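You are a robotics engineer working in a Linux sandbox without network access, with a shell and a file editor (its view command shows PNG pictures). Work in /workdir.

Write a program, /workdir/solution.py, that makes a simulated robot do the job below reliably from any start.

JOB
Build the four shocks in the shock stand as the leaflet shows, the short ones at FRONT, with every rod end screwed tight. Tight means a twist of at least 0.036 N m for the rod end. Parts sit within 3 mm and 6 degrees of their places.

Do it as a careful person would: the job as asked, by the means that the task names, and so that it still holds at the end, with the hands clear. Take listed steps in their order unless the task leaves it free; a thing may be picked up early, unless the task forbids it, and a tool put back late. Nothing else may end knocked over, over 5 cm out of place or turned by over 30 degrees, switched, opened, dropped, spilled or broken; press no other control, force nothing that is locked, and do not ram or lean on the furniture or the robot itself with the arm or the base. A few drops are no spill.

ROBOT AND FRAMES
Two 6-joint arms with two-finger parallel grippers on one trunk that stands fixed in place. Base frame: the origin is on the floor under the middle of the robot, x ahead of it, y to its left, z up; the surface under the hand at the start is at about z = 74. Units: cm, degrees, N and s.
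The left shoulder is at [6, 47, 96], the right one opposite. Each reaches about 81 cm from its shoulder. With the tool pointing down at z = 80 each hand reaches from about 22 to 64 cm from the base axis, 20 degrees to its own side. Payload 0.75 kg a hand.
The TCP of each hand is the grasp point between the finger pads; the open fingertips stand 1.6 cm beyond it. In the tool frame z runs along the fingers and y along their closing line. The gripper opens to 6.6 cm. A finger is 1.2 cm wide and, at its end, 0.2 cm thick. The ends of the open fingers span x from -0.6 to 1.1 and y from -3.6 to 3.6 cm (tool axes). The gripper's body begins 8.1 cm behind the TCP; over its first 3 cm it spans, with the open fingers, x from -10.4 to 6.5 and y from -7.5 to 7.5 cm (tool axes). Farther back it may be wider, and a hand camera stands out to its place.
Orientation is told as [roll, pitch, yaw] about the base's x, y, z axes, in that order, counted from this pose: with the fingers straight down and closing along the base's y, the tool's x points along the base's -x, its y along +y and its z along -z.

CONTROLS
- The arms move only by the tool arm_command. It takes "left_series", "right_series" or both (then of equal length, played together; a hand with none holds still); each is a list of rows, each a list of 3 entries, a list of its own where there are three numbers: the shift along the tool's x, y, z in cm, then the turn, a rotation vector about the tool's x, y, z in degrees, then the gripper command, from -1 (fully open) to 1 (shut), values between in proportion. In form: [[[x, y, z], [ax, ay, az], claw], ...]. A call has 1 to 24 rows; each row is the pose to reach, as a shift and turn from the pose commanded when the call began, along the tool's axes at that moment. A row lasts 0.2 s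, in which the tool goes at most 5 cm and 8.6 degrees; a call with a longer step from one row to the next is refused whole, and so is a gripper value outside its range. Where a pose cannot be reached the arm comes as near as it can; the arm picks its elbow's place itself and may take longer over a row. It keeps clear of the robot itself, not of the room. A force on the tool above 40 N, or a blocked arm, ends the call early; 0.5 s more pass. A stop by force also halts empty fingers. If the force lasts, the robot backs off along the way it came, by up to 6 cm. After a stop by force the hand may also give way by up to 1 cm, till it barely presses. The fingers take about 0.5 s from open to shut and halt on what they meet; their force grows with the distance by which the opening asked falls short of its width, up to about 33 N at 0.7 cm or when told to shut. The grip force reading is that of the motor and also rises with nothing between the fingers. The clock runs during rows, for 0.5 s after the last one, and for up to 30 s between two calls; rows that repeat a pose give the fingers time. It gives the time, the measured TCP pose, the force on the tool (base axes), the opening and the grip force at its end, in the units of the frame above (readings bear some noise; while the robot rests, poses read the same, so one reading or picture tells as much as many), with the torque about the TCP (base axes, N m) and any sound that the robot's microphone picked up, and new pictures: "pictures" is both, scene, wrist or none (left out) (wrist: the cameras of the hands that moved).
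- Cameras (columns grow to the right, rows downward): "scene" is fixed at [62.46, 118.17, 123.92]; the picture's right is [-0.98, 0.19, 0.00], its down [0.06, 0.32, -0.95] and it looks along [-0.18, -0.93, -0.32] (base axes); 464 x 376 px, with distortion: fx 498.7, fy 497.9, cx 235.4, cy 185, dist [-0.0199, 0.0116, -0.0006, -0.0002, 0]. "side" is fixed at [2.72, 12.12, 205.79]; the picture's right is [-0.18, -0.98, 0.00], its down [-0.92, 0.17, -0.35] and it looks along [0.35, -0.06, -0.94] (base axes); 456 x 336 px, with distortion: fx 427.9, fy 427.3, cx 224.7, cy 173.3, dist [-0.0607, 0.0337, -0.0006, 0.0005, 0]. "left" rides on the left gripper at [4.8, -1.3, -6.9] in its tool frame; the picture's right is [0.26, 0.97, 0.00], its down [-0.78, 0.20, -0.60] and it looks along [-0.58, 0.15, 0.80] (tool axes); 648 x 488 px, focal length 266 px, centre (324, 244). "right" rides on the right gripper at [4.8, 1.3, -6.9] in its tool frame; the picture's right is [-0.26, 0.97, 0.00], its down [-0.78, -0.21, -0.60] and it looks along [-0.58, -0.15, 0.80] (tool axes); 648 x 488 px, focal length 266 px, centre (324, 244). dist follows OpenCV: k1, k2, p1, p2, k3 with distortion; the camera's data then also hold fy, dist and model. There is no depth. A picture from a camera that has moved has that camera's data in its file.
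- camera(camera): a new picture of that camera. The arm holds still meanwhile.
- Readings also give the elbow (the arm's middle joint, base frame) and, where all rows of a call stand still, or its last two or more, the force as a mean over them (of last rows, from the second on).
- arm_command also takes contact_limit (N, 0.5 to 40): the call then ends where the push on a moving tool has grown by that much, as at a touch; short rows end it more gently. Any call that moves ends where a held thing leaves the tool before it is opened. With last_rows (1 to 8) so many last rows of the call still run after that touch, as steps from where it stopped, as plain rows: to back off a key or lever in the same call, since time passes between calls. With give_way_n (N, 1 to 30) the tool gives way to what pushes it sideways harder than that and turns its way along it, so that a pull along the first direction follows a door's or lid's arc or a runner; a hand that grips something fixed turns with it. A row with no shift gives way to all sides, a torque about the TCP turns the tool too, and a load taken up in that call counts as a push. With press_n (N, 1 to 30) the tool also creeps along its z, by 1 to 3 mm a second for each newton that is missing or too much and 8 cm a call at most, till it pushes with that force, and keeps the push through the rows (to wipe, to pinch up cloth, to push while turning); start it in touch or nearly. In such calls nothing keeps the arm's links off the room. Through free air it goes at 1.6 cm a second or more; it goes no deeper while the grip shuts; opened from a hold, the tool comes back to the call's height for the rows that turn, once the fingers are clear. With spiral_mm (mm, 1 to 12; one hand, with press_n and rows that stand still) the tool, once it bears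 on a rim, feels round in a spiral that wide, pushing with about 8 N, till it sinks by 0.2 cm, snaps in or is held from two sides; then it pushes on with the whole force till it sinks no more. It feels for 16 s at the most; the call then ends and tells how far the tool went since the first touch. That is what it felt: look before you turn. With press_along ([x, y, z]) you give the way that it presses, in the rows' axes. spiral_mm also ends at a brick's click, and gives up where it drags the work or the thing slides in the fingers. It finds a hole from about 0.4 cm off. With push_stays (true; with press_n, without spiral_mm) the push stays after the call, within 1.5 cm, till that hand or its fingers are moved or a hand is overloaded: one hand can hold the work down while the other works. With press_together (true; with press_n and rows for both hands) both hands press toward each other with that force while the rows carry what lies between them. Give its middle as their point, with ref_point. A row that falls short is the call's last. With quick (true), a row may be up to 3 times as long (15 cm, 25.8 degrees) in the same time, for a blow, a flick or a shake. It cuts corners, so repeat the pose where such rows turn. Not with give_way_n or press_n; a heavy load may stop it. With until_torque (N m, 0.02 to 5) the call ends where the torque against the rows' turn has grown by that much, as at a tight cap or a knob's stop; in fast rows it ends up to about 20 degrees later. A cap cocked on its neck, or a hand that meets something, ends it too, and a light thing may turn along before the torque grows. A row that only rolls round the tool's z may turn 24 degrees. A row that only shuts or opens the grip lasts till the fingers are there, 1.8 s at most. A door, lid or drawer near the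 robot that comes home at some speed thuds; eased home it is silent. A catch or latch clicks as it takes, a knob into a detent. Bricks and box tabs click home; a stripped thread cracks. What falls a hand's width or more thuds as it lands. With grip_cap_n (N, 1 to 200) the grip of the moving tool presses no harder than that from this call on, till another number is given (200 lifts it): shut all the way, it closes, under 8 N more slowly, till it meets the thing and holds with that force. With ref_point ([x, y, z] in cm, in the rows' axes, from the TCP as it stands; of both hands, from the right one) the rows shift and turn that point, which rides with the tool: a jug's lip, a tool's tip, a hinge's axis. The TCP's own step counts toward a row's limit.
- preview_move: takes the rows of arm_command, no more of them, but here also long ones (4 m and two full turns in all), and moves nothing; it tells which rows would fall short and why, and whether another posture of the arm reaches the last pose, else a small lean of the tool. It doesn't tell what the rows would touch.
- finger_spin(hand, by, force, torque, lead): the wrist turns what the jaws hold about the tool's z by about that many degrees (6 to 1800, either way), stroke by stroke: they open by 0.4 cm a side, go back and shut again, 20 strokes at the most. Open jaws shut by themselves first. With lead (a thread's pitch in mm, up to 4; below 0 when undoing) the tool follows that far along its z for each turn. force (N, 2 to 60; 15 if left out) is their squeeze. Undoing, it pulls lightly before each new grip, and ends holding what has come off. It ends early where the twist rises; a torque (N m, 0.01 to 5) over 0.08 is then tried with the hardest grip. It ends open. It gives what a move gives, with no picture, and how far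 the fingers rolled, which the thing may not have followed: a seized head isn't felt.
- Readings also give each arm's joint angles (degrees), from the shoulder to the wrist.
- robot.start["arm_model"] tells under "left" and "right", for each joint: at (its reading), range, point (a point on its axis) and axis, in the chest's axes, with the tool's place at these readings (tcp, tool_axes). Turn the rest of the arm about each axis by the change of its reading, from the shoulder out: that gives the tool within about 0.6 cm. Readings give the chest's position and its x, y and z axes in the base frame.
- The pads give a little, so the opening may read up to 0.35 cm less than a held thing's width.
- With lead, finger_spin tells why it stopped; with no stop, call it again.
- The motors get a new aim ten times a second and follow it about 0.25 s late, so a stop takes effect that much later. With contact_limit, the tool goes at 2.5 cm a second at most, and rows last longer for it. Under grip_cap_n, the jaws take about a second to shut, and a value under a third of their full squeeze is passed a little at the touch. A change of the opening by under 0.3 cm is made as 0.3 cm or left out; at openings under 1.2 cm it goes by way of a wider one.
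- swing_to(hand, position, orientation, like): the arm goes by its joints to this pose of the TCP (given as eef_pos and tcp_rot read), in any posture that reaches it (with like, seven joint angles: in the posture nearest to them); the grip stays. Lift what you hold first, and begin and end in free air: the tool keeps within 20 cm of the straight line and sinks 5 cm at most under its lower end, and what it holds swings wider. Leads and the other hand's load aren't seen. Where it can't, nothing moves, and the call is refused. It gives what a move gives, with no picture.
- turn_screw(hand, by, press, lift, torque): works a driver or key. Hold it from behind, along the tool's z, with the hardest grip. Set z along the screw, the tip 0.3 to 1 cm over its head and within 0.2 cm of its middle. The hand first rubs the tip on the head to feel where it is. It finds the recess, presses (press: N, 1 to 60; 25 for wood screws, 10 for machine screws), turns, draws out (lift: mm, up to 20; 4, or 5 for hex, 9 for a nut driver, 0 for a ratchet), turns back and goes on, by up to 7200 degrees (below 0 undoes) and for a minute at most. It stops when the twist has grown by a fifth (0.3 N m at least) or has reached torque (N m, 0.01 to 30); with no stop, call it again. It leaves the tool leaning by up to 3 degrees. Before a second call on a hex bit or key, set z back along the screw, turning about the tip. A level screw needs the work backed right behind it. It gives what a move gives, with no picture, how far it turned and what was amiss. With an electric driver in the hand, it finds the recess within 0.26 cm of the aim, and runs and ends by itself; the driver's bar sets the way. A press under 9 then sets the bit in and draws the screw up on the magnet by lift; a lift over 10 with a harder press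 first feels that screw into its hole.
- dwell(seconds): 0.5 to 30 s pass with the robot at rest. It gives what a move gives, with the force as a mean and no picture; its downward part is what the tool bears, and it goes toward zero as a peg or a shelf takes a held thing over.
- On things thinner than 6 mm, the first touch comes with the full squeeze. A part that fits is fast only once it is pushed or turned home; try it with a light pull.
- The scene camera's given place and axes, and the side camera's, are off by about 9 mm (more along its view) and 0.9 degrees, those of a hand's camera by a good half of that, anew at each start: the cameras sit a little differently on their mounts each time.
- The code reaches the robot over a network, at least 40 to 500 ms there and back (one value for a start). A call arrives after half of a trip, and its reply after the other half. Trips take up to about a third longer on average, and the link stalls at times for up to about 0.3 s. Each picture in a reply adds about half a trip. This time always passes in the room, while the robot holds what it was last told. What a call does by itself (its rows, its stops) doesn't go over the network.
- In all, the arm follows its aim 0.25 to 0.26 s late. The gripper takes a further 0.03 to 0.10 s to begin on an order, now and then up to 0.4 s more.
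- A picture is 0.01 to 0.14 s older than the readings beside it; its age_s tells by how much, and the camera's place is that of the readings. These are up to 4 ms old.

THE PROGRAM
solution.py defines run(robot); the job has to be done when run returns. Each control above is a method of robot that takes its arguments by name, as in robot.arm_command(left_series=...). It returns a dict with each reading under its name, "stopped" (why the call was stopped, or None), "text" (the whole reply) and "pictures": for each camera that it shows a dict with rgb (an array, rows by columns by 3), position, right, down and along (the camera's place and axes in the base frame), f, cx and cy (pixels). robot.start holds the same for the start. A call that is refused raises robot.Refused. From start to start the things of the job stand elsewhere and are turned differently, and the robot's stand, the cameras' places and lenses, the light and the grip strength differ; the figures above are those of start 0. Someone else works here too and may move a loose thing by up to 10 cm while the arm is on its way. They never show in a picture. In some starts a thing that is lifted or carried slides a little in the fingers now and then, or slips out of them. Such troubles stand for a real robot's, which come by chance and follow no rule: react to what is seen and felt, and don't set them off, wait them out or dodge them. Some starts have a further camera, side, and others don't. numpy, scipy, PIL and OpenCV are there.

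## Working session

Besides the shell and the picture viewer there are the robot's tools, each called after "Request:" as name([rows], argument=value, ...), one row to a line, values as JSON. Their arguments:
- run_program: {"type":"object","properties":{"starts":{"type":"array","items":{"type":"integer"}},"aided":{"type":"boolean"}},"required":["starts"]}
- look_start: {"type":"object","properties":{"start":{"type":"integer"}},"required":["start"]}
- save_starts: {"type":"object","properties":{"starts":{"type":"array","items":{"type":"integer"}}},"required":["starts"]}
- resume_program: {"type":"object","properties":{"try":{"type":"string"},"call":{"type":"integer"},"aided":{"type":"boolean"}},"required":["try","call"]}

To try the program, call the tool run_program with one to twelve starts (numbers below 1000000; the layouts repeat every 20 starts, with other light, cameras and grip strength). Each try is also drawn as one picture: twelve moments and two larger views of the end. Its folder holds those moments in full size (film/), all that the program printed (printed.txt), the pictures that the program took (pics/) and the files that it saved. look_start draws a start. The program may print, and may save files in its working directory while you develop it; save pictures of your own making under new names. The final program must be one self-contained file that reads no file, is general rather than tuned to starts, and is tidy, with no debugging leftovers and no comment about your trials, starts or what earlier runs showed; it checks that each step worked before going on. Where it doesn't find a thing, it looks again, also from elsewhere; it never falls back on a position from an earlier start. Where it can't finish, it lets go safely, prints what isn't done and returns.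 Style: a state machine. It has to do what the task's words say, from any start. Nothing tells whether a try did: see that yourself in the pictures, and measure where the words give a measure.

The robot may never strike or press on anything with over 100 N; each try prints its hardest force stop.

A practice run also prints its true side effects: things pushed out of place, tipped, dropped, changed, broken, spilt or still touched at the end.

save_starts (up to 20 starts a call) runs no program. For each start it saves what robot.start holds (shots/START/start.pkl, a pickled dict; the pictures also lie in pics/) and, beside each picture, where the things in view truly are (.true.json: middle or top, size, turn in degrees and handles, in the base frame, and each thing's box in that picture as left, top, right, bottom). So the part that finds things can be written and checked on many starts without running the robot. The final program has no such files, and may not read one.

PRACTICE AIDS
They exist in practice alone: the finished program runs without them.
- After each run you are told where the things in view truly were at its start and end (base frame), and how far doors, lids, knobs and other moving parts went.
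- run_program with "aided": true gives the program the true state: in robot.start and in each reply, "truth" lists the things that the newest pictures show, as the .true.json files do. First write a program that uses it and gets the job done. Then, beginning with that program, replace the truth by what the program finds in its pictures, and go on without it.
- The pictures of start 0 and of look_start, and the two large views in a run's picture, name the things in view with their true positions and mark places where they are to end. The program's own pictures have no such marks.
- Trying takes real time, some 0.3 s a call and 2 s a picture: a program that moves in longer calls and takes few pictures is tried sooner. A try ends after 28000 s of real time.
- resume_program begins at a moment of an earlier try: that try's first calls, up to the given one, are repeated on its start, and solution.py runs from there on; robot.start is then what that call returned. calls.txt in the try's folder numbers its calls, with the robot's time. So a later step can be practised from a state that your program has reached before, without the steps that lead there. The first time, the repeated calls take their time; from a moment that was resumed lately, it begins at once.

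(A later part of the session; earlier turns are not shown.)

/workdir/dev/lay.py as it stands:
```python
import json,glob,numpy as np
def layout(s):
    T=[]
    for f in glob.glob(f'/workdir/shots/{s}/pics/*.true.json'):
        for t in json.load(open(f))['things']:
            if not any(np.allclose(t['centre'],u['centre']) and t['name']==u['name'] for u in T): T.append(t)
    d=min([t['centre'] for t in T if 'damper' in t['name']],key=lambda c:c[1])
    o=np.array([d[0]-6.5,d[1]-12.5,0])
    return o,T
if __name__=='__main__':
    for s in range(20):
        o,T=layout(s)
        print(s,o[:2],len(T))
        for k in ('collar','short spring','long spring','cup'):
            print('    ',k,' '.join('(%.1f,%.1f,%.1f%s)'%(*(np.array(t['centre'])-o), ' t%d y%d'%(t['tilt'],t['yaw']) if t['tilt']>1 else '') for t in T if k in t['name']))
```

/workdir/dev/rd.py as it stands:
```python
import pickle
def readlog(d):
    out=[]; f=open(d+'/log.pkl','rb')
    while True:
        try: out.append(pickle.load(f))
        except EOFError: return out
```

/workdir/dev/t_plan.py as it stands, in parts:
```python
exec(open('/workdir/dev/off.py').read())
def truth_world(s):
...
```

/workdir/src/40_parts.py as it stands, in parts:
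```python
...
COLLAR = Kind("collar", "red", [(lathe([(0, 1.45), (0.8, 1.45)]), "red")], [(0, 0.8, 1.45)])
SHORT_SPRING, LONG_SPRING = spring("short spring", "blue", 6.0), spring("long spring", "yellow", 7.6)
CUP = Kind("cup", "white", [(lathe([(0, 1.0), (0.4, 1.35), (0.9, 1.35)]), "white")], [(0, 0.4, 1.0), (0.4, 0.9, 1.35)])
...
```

```bash
cd /workdir && python3 - <<'E'
exec(open('/workdir/dev/off.py').read())
for s in range(20):
    o,T=layout(s)
    print(s,o, ' | '.join('%s %s%s'%(t['name'].replace('spring ','').replace('short spring','ss').replace('long spring','ls'),(np.array(t['centre'])-o).round(0)[:2].astype(int).tolist(),' T%d y%d'%(t['tilt'],t['yaw']) if t['tilt']>1 else '') for t in T if 'damper' not in t['name']))
E
```

```text
0 [45.  -1.8  0. ] collar [-10, 38] | ss [12, -13] | cup [-12, 9] | collar [-12, 22] | ss [-8, -21] | cup [-15, 3] | collar [-12, 16] | ls [-6, -26] | cup [-5, -14] | collar [-2, 41] | ls [2, -28] | cup [-2, -19]
1 [45.  -1.8  0. ] collar [-12, 28] | ss [9, -21] | cup [-13, -10] | collar [-15, 22] | ss [-16, -16] | cup [-12, -2] | collar [-12, 16] | ls [-18, -37] | cup [-7, -16] | collar [-15, 33] T23 y176 | ls [-8, -25] | cup [-15, 4]
2 [ 50.  -21.8   0. ] collar [-12, 28] | ss [13, 4] | cup [-17, -2] T40 y78 | collar [-16, 22] T35 y180 | ss [-16, -12] | cup [-10, -6] | collar [-12, 16] | ls [1, -31] | cup [-12, 10] | collar [-4, 28] | ls [8, -31] | cup [-7, -18]
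3 [ 45.  -16.8   0. ] collar [-15, 29] | ss [14, -4] T90 y-93 | cup [-12, 7] | collar [-19, 38] | ss [-2, -16] | cup [-6, -21] | collar [-12, 16] | ls [15, -35] T90 y67 | cup [-16, -8] | collar [-5, 41] | ls [4, -37] T90 y6 | cup [-16, 0]
4 [45.  -6.8  0. ] collar [-12, 28] | ss [13, -6] T90 y-46 | cup [-4, -19] | collar [-15, 22] | ss [-16, -15] | cup [-12, 3] | collar [-12, 16] | ls [-5, -37] | cup [-16, -7] | collar [-4, 28] | ls [7, -32] | cup [-12, -9]
5 [45.  -6.8  0. ] collar [-12, 28] | ss [10, -20] | cup [-14, 8] | collar [-12, 22] | ss [-10, -9] | cup [-15, -21] | collar [-12, 16] | ls [-2, -35] | cup [-8, -14] | collar [-4, 28] | ls [6, -39] | cup [-6, -19]
6 [ 50.  -16.8   0. ] collar [-12, 28] | ss [14, -2] | cup [-15, 8] | collar [-16, 24] T38 y-6 | ss [-7, -15] | cup [-1, -24] | collar [-15, 16] | ls [12, -36] T90 y14 | cup [-14, -7] | collar [-18, 38] | ls [4, -38] T90 y5 | cup [-15, -23]
7 [45.  -6.8  0. ] collar [-12, 28] | ss [12, 5] | cup [-12, 9] | collar [-12, 22] | ss [-16, -23] | cup [-15, -11] | collar [-12, 16] | ls [-3, -25] | cup [-15, -4] | collar [0, 40] | ls [2, -38] | cup [-1, -18]
8 [ 50.  -21.8   0. ] collar [-12, 28] | ss [8, -7] | cup [-15, 8] | collar [-12, 22] | ss [-9, -13] | cup [-12, 3] | collar [-12, 16] | ls [4, -34] | cup [-15, -10] | collar [-6, 39] | ls [-2, -39] | cup [-6, -22]
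9 [45.  -6.8  0. ] collar [-12, 28] | ss [7, -12] | cup [-8, -8] | collar [-12, 22] | ss [-8, -22] | cup [0, -21] | collar [-12, 16] | ls [1, -38] | cup [-16, -2] | collar [-16, 33] T22 y-1 | ls [14, -27] | cup [-16, -9]
10 [50.  -1.8  0. ] collar [-12, 28] | ss [12, -3] | cup [-4, -16] | collar [-5, 39] | ss [-3, -22] | cup [-12, 6] | collar [-12, 16] | ls [-1, -36] T90 y4 | cup [-12, -3] | collar [-20, 32] | ls [5, -39] | cup [-12, -9]
11 [45.  -6.8  0. ] collar [-2, 42] | ss [13, -16] | cup [-13, 8] | collar [-12, 22] | ss [-15, -10] | cup [-15, 2] | collar [-12, 16] | ls [-3, -34] | cup [-12, -3] | collar [-4, 28] | ls [14, -26] | cup [-10, -7]
12 [ 50.  -11.8   0. ] collar [-2, 42] | ss [5, -18] | cup [-12, 11] | collar [-12, 22] | ss [-15, -17] | cup [-16, -4] | collar [-12, 16] | ls [-2, -42] | cup [-4, -14] | collar [-11, 38] | ls [0, -27] | cup [-1, -21]
13 [45.  -6.8  0. ] collar [-12, 28] | ss [8, -12] | cup [-16, 16] | collar [-12, 22] | ss [-4, -23] | cup [-5, -15] | collar [-12, 16] | ls [14, -27] | cup [-16, -20] | collar [-4, 28] | ls [6, -37] | cup [-16, -10]
14 [45.  -6.8  0. ] collar [-12, 28] | ss [14, -6] | cup [-6, -14] | collar [-12, 22] | ss [-2, -20] | cup [-14, 11] | collar [-12, 4] | ls [5, -26] | cup [-15, -4] | collar [-4, 28] | ls [-7, -37] T90 y1 | cup [-12, -10]
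15 [50.  -1.8  0. ] collar [-12, 28] | ss [13, -10] T90 y97 | cup [-15, 12] | collar [-21, 31] | ss [-2, -23] | cup [-13, 3] | collar [-16, 18] | ls [-4, -39] | cup [-15, -6] | collar [-5, 38] | ls [-13, -31] | cup [-6, -17]
16 [45.  -6.8  0. ] collar [-16, 34] | ss [12, -2] | cup [-16, 10] | collar [-16, 23] | ss [-4, -21] | cup [-12, 3] | collar [-12, 16] | ls [8, -38] | cup [-14, -5] | collar [-4, 28] | ls [1, -39] | cup [-6, -15]
17 [45.  -6.8  0. ] collar [-12, 28] | ss [8, -21] | cup [-14, 5] | collar [-12, 22] | ss [-7, -10] | cup [-16, -3] T56 y-5 | collar [-12, 16] | ls [7, -38] | cup [-15, -24] | collar [-4, 28] | ls [2, -36] | cup [-12, -3]
18 [45.  -6.8  0. ] collar [-16, 29] | ss [7, -1] | cup [-6, -15] | collar [-12, 22] | ss [-15, 4] | cup [-16, -1] | collar [-13, 12] | ls [10, -38] | cup [-16, -23] | collar [-4, 28] | ls [3, -37] | cup [-7, -24]
19 [ 50.  -11.8   0. ] collar [-12, 28] | ss [10, 6] | cup [-13, 7] | collar [-12, 22] | ss [-6, -14] | cup [-12, 3] | collar [-16, 15] | ls [-12, -37] | cup [-14, -2] | collar [-3, 42] | ls [14, -28] T90 y88 | cup [-15, -7]
```

```bash
cd /workdir && cut -c1-210 runs/009_start3/log.txt | tail -62; grep -h "shut\|lifted" runs/00[678]_start3/log.txt | cut -c1-200
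```

```text
[228 350] roll 90 got 89.6 q6 125.9 [-0.03  2.4  88.2 ] Tz 0.05 F [1.7, 2.0, 0.6] open 1.01 32.6 {} [-93.0]
[229 351] roll 0 got 0.5 q6 126.4 [-0.01  2.34 88.21] Tz 0.1 F [-1.7, -1.4, -0.3] open 2.02 0.1 {} [-93.0]
[230 353] roll -180 got -178.9 q6 -52.5 [-0.07  2.3  88.2 ] Tz -0.05 F [-0.1, 0.6, 1.4] open 2.02 0.0 {} [-93.0]
[231 354] roll 0 got -0.7 q6 -53.2 [-0.07  2.32 88.19] Tz -0.04 F [0.6, 1.1, 0.9] open 1.01 33.1 {} [-93.0]
[232 354] view watch left True (212, 0.7737226277372263) [ 0.02 -0.    0.01 -0.   -0.01  0.02]
[233 357] roll 90 got 89.6 q6 36.4 [-0.07  2.35 88.18] Tz 0.1 F [2.1, 1.7, -0.1] open 1.01 33.6 {} [-96.0]
[234 359] roll 90 got 89.8 q6 126.2 [-0.02  2.35 88.17] Tz 0.1 F [3.6, 2.7, 2.1] open 1.01 32.5 {} [-90.0]
[235 360] roll 0 got 0.5 q6 126.7 [ 0.02  2.33 88.16] Tz 0.04 F [2.2, 3.1, 0.8] open 2.02 0.1 {} [-90.0]
[236 362] roll -180 got -179.3 q6 -52.6 [-0.14  2.25 88.11] Tz -0.07 F [-0.1, 1.0, 1.1] open 2.02 0.1 {} [-90.0]
[237 363] roll 0 got -0.7 q6 -53.3 [-0.14  2.29 88.11] Tz -0.08 F [-3.3, -3.3, 0.0] open 1.01 32.6 {} [-90.0]
[238 366] roll 90 got 89.3 q6 36.0 [-0.12  2.35 88.09] Tz 0.09 F [0.0, 0.1, 1.4] open 1.01 33.0 {} [-96.0]
[239 368] roll 90 got 90.1 q6 126.1 [-0.09  2.33 88.09] Tz 0.07 F [-2.4, -3.3, 0.1] open 1.01 32.7 {} [-90.0]
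[240 369] roll 0 got 0.3 q6 126.4 [-0.08  2.39 88.06] Tz 0.07 F [4.2, 3.5, 1.2] open 2.02 0.1 {} [-90.0]
[241 372] roll -180 got -178.8 q6 -52.4 [-0.09  2.23 88.06] Tz -0.06 F [-2.6, -2.3, -0.7] open 2.02 0.1 {} [-90.0]
[242 372] roll 0 got -0.7 q6 -53.1 [-0.09  2.22 88.06] Tz -0.06 F [0.5, 1.0, 0.1] open 1.01 33.1 {} [-90.0]
[243 376] roll 90 got 89.4 q6 36.3 [-0.06  2.39 88.14] Tz 0.12 F [1.3, 2.3, 0.6] open 1.01 32.9 {} [-97.0]
[244 377] roll 90 got 89.8 q6 126.1 [-0.    2.38 88.08] Tz 0.08 F [4.1, 3.9, 1.0] open 1.01 32.4 {} [-93.0]
[245 378] roll 0 got 0.5 q6 126.5 [-0.02  2.31 88.06] Tz 0.09 F [-2.0, -1.5, -0.3] open 2.02 0.0 {} [-93.0]
[246 381] roll -180 got -179.5 q6 -53.0 [-0.07  2.29 88.03] Tz -0.1 F [2.1, 1.9, 0.8] open 2.02 0.0 {} [-93.0]
[247 382] roll 0 got -0.0 q6 -53.0 [-0.08  2.3  88.03] Tz -0.03 F [-4.2, -2.2, -0.6] open 1.01 32.8 {} [-93.0]
[248 382] view watch left True (214, 0.781021897810219) [ 0.02  0.    0.01 -0.01 -0.01  0.02]
[249 385] roll 90 got 89.2 q6 36.2 [-0.06  2.36 88.04] Tz 0.09 F [-3.0, -4.0, 1.3] open 1.01 33.3 {} [-96.0]
[250 387] roll 90 got 89.8 q6 126.0 [-0.02  2.39 88.03] Tz 0.13 F [3.8, 3.0, 0.5] open 1.01 32.5 {} [-91.0]
[251 388] roll 0 got 0.5 q6 126.5 [ 0.01  2.34 88.02] Tz 0.05 F [3.3, 2.1, 0.6] open 2.02 0.1 {} [-91.0]
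[252 390] roll -180 got -179.1 q6 -52.6 [-0.04  2.3  88.01] Tz -0.02 F [1.7, 0.4, 0.0] open 2.02 0.1 {} [-91.0]
[253 391] roll 0 got -0.4 q6 -53.0 [-0.05  2.31 88.01] Tz -0.02 F [-0.1, 1.3, 0.7] open 1.01 33.0 {} [-91.0]
[254 394] roll 90 got 89.3 q6 36.3 [-0.03  2.38 87.97] Tz 0.09 F [2.6, 1.4, 1.5] open 1.01 32.5 {} [-96.0]
[255 396] roll 90 got 89.8 q6 126.2 [-0.02  2.32 87.97] Tz 0.07 F [-2.3, -0.7, 0.2] open 1.01 33.2 {} [-93.0]
[256 397] roll 0 got 0.7 q6 126.8 [ 0.03  2.28 87.97] Tz 0.08 F [-1.4, -1.6, 0.4] open 2.02 0.1 {} [-94.0]
[257 399] roll -180 got -179.3 q6 -52.5 [-0.05  2.3  87.93] Tz -0.02 F [1.6, 1.6, 0.6] open 2.02 0.1 {} [-94.0]
[258 400] roll 0 got -0.7 q6 -53.1 [-0.08  2.31 87.93] Tz -0.11 F [0.7, 0.9, 1.0] open 1.01 32.6 {} [-93.0]
[259 402] stopped: stopped in row 4 (right hand): the torque grew by the amount asked; the commanded pose is now the measured one
[259 402] roll 90 got 36.0 q6 -17.1 [-0.03  2.33 87.93] Tz -0.02 F [4.6, 3.1, 2.1] open 1.04 32.8 {'stopped': 'stopped in row 4 (right hand): the torque grew by the amount asked; the commanded pose is now the m
[260 402] view watch left True (210, 0.7664233576642335) [ 0.02  0.    0.01 -0.   -0.01  0.02]
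[260 402] checkpoint seated
[261 403] roll 3 got 2.4 q6 -14.7 [-0.05  2.32 87.93] Tz 0.23 F [0.5, -0.5, 0.1] open 1.04 33.4 {} [-100.0]
[262 404] roll 3 got 2.7 q6 -12.0 [-0.05  2.32 87.93] Tz 0.4 F [0.4, -1.5, -0.3] open 1.04 33.1 {} [-102.0]
[263 405] roll 3 got 2.7 q6 -9.3 [-0.04  2.31 87.93] Tz 0.37 F [0.6, -1.5, -0.1] open 1.08 32.7 {} [-102.0]
[264 405] roll 3 got 3.1 q6 -6.2 [-0.03  2.31 87.94] Tz 0.43 F [0.3, -1.1, 0.2] open 1.08 33.2 {} [-102.0]
[265 406] roll 3 got 3.0 q6 -3.2 [-0.03  2.32 87.94] Tz 0.36 F [-0.1, -1.8, 0.1] open 1.12 33.3 {} [-102.0]
[266 407] roll 3 got 3.2 q6 0.0 [-0.05  2.33 87.94] Tz 0.37 F [0.6, -0.1, 1.7] open 1.15 33.3 {} [-102.0]
[267 408] roll 3 got 3.0 q6 3.0 [-0.08  2.34 87.94] Tz 0.37 F [0.3, 0.1, 0.6] open 1.15 32.7 {} [-102.0]
[268 409] roll 3 got 2.9 q6 5.9 [-0.12  2.33 87.94] Tz 0.34 F [-5.2, -4.2, 1.3] open 1.15 33.5 {} [-102.0]
[269 410] roll 3 got 3.2 q6 9.1 [-0.13  2.32 87.95] Tz 0.31 F [-5.2, -4.7, 0.3] open 1.19 33.1 {} [-101.0]
[270 410] roll 3 got 2.9 q6 12.0 [-0.16  2.3  87.95] Tz 0.33 F [-4.1, -2.5, 0.0] open 1.19 33.0 {} [-101.0]
[271 411] roll 3 got 2.8 q6 14.8 [-0.13  2.4  87.92] Tz 0.33 F [1.2, -0.4, 1.7] open 1.19 33.3 {} [-101.0]
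[272 412] roll 3 got 3.3 q6 18.2 [-0.15  2.38 87.93] Tz 0.17 F [1.3, 0.6, 0.2] open 1.15 32.9 {} [-98.0]
[273 413] roll 3 got 2.8 q6 20.9 [-0.17  2.38 87.92] Tz 0.3 F [-1.1, -1.7, 0.5] open 1.15 33.2 {} [-100.0]
[274 414] roll 3 got 2.7 q6 23.7 [-0.21  2.4  87.93] Tz 0.42 F [-2.6, -1.6, 0.0] open 1.15 32.5 {} [-101.0]
[275 415] roll 3 got 3.7 q6 27.3 [-0.2   2.43 87.93] Tz 0.23 F [2.4, 1.9, 2.9] open 1.12 32.9 {} [-99.0]
[276 416] roll 3 got 2.8 q6 30.1 [-0.22  2.43 87.94] Tz 0.1 F [1.8, 2.2, 1.7] open 1.04 33.3 {} [-97.0]
[277 416] roll 3 got 3.0 q6 33.1 [-0.22  2.45 87.94] Tz 0.17 F [1.0, 0.2, 0.9] open 1.04 32.7 {} [-98.0]
[278 417] roll 3 got 2.8 q6 35.9 [-0.21  2.46 87.95] Tz 0.23 F [1.3, 0.6, 0.6] open 1.04 32.8 {} [-98.0]
[279 418] roll 3 got 3.1 q6 39.0 [-0.24  2.45 87.96] Tz 0.19 F [-0.5, 0.0, 0.1] open 1.01 32.6 {} [-99.0]
[280 420] roll 3 got 3.0 q6 42.0 [-0.22  2.47 87.97] Tz 0.25 F [2.3, 1.5, 1.6] open 1.04 33.0 {} [-99.0]
[281 420] roll 3 got 3.0 q6 45.1 [-0.22  2.47 87.96] Tz 0.22 F [-1.8, -2.1, 0.2] open 1.01 32.8 {} [-99.0]
[282 421] roll 3 got 2.7 q6 47.8 [-0.22  2.52 87.94] Tz 0.41 F [4.9, 4.9, 5.2] open 1.01 32.9 {} [-101.0]
[283 422] roll 3 got 2.7 q6 50.5 [-0.27  2.53 87.94] Tz 0.48 F [0.3, 0.5, 1.3] open 1.01 33.2 {} [-102.0]
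[284 423] roll 3 got 3.3 q6 53.7 [-0.37  2.55 87.93] Tz 0.43 F [-4.8, -2.6, 0.5] open 1.01 33.1 {} [-102.0]
[285 424] roll 3 got 3.0 q6 56.7 [-0.33  2.65 87.92] Tz 0.46 F [3.5, 3.9, 3.3] open 0.97 33.2 {} [-102.0]
[286 424] view watch left True (210, 0.7636363636363637) [ 0.   -0.    0.01 -0.01 -0.01  0.02]
[286 424] end; real 261 s, cpu 1 s
[42 92] shut pose [ 7.63 18.84 85.3 ] aim-q [ 0.02 -0.06  0.08] F [-2.9, -4.5, 2.7] T [-0.14, 0.06, 0.06] open 0.0 25.0 {}
[44 94] lifted pose [ 7.43 18.76 88.09] aim-q [-0.2  -0.07 -1.16] F [0.5, 0.4, -1.2] T [0.04, -0.06, -0.04] open 0.0 24.6 {}
[45 94] view lifted right False None [0. 0. 0. 0. 0. 0.]
[46 94] checkpoint lifted
[82 144] shut pose [-11.67  18.02  82.34] aim-q [-0.13 -0.43  0.53] F [-0.9, -2.4, 2.4] T [0.02, -0.32, 0.01] open 2.99 1.8 {}
[84 146] lifted pose [-11.7   17.96  86.17] aim-q [-0.03 -0.07  0.77] F [3.2, 6.3, 0.9] T [-0.09, 0.09, 0.1] open 0.0 2.7 {}
[85 146] view lifted right True (64, 0.64) [-0.   -0.   -0.   -0.    0.01 -0.  ]
[110 176] shut pose [ -2.4  -16.78  80.37] aim-q [-0.47 -0.12  0.59] F [8.4, 2.3, -3.9] T [-0.04, 0.05, 0.0] open 2.92 0.1 {}
[112 178] lifted pose [ -2.56 -16.76  84.7 ] aim-q [-0.11  0.03  1.3 ] F [2.0, 1.6, 2.9] T [-0.03, 0.06, -0.08] open 1.98 16.3 {}
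[113 178] view lifted right True (30, 0.75) [-0.   -0.    0.   -0.01 -0.01 -0.01]
[138 210] shut pose [-12.34   6.61  77.01] aim-q [-0.16 -0.26  0.02] F [3.8, 6.5, -3.7] T [0.12, -0.15, 0.06] open 2.92 0.0 {}
[140 212] lifted pose [-12.28   6.69  80.74] aim-q [0.07 0.08 0.67] F [2.0, 4.2, -0.1] T [-0.1, 0.02, -0.04] open 2.56 12.8 {}
[141 212] view lifted right True (31, 0.775) [-0.01 -0.01 -0.02 -0.    0.01 -0.01]
[178 273] shut pose [-12.81 -15.66  77.84] aim-q [-0.19 -0.04 -0.05] F [-2.2, 0.0, 0.7] T [0.05, -0.09, -0.06] open 0.58 33.4 {}
[180 275] lifted pose [-12.91 -15.75  80.71] aim-q [-0.09 -0.08 -0.11] F [0.8, 0.9, -0.9] T [0.03, 0.0, 0.0] open 0.58 33.1 {}
[181 275] view lifted right False None [0. 0. 0. 0. 0. 0.]
```

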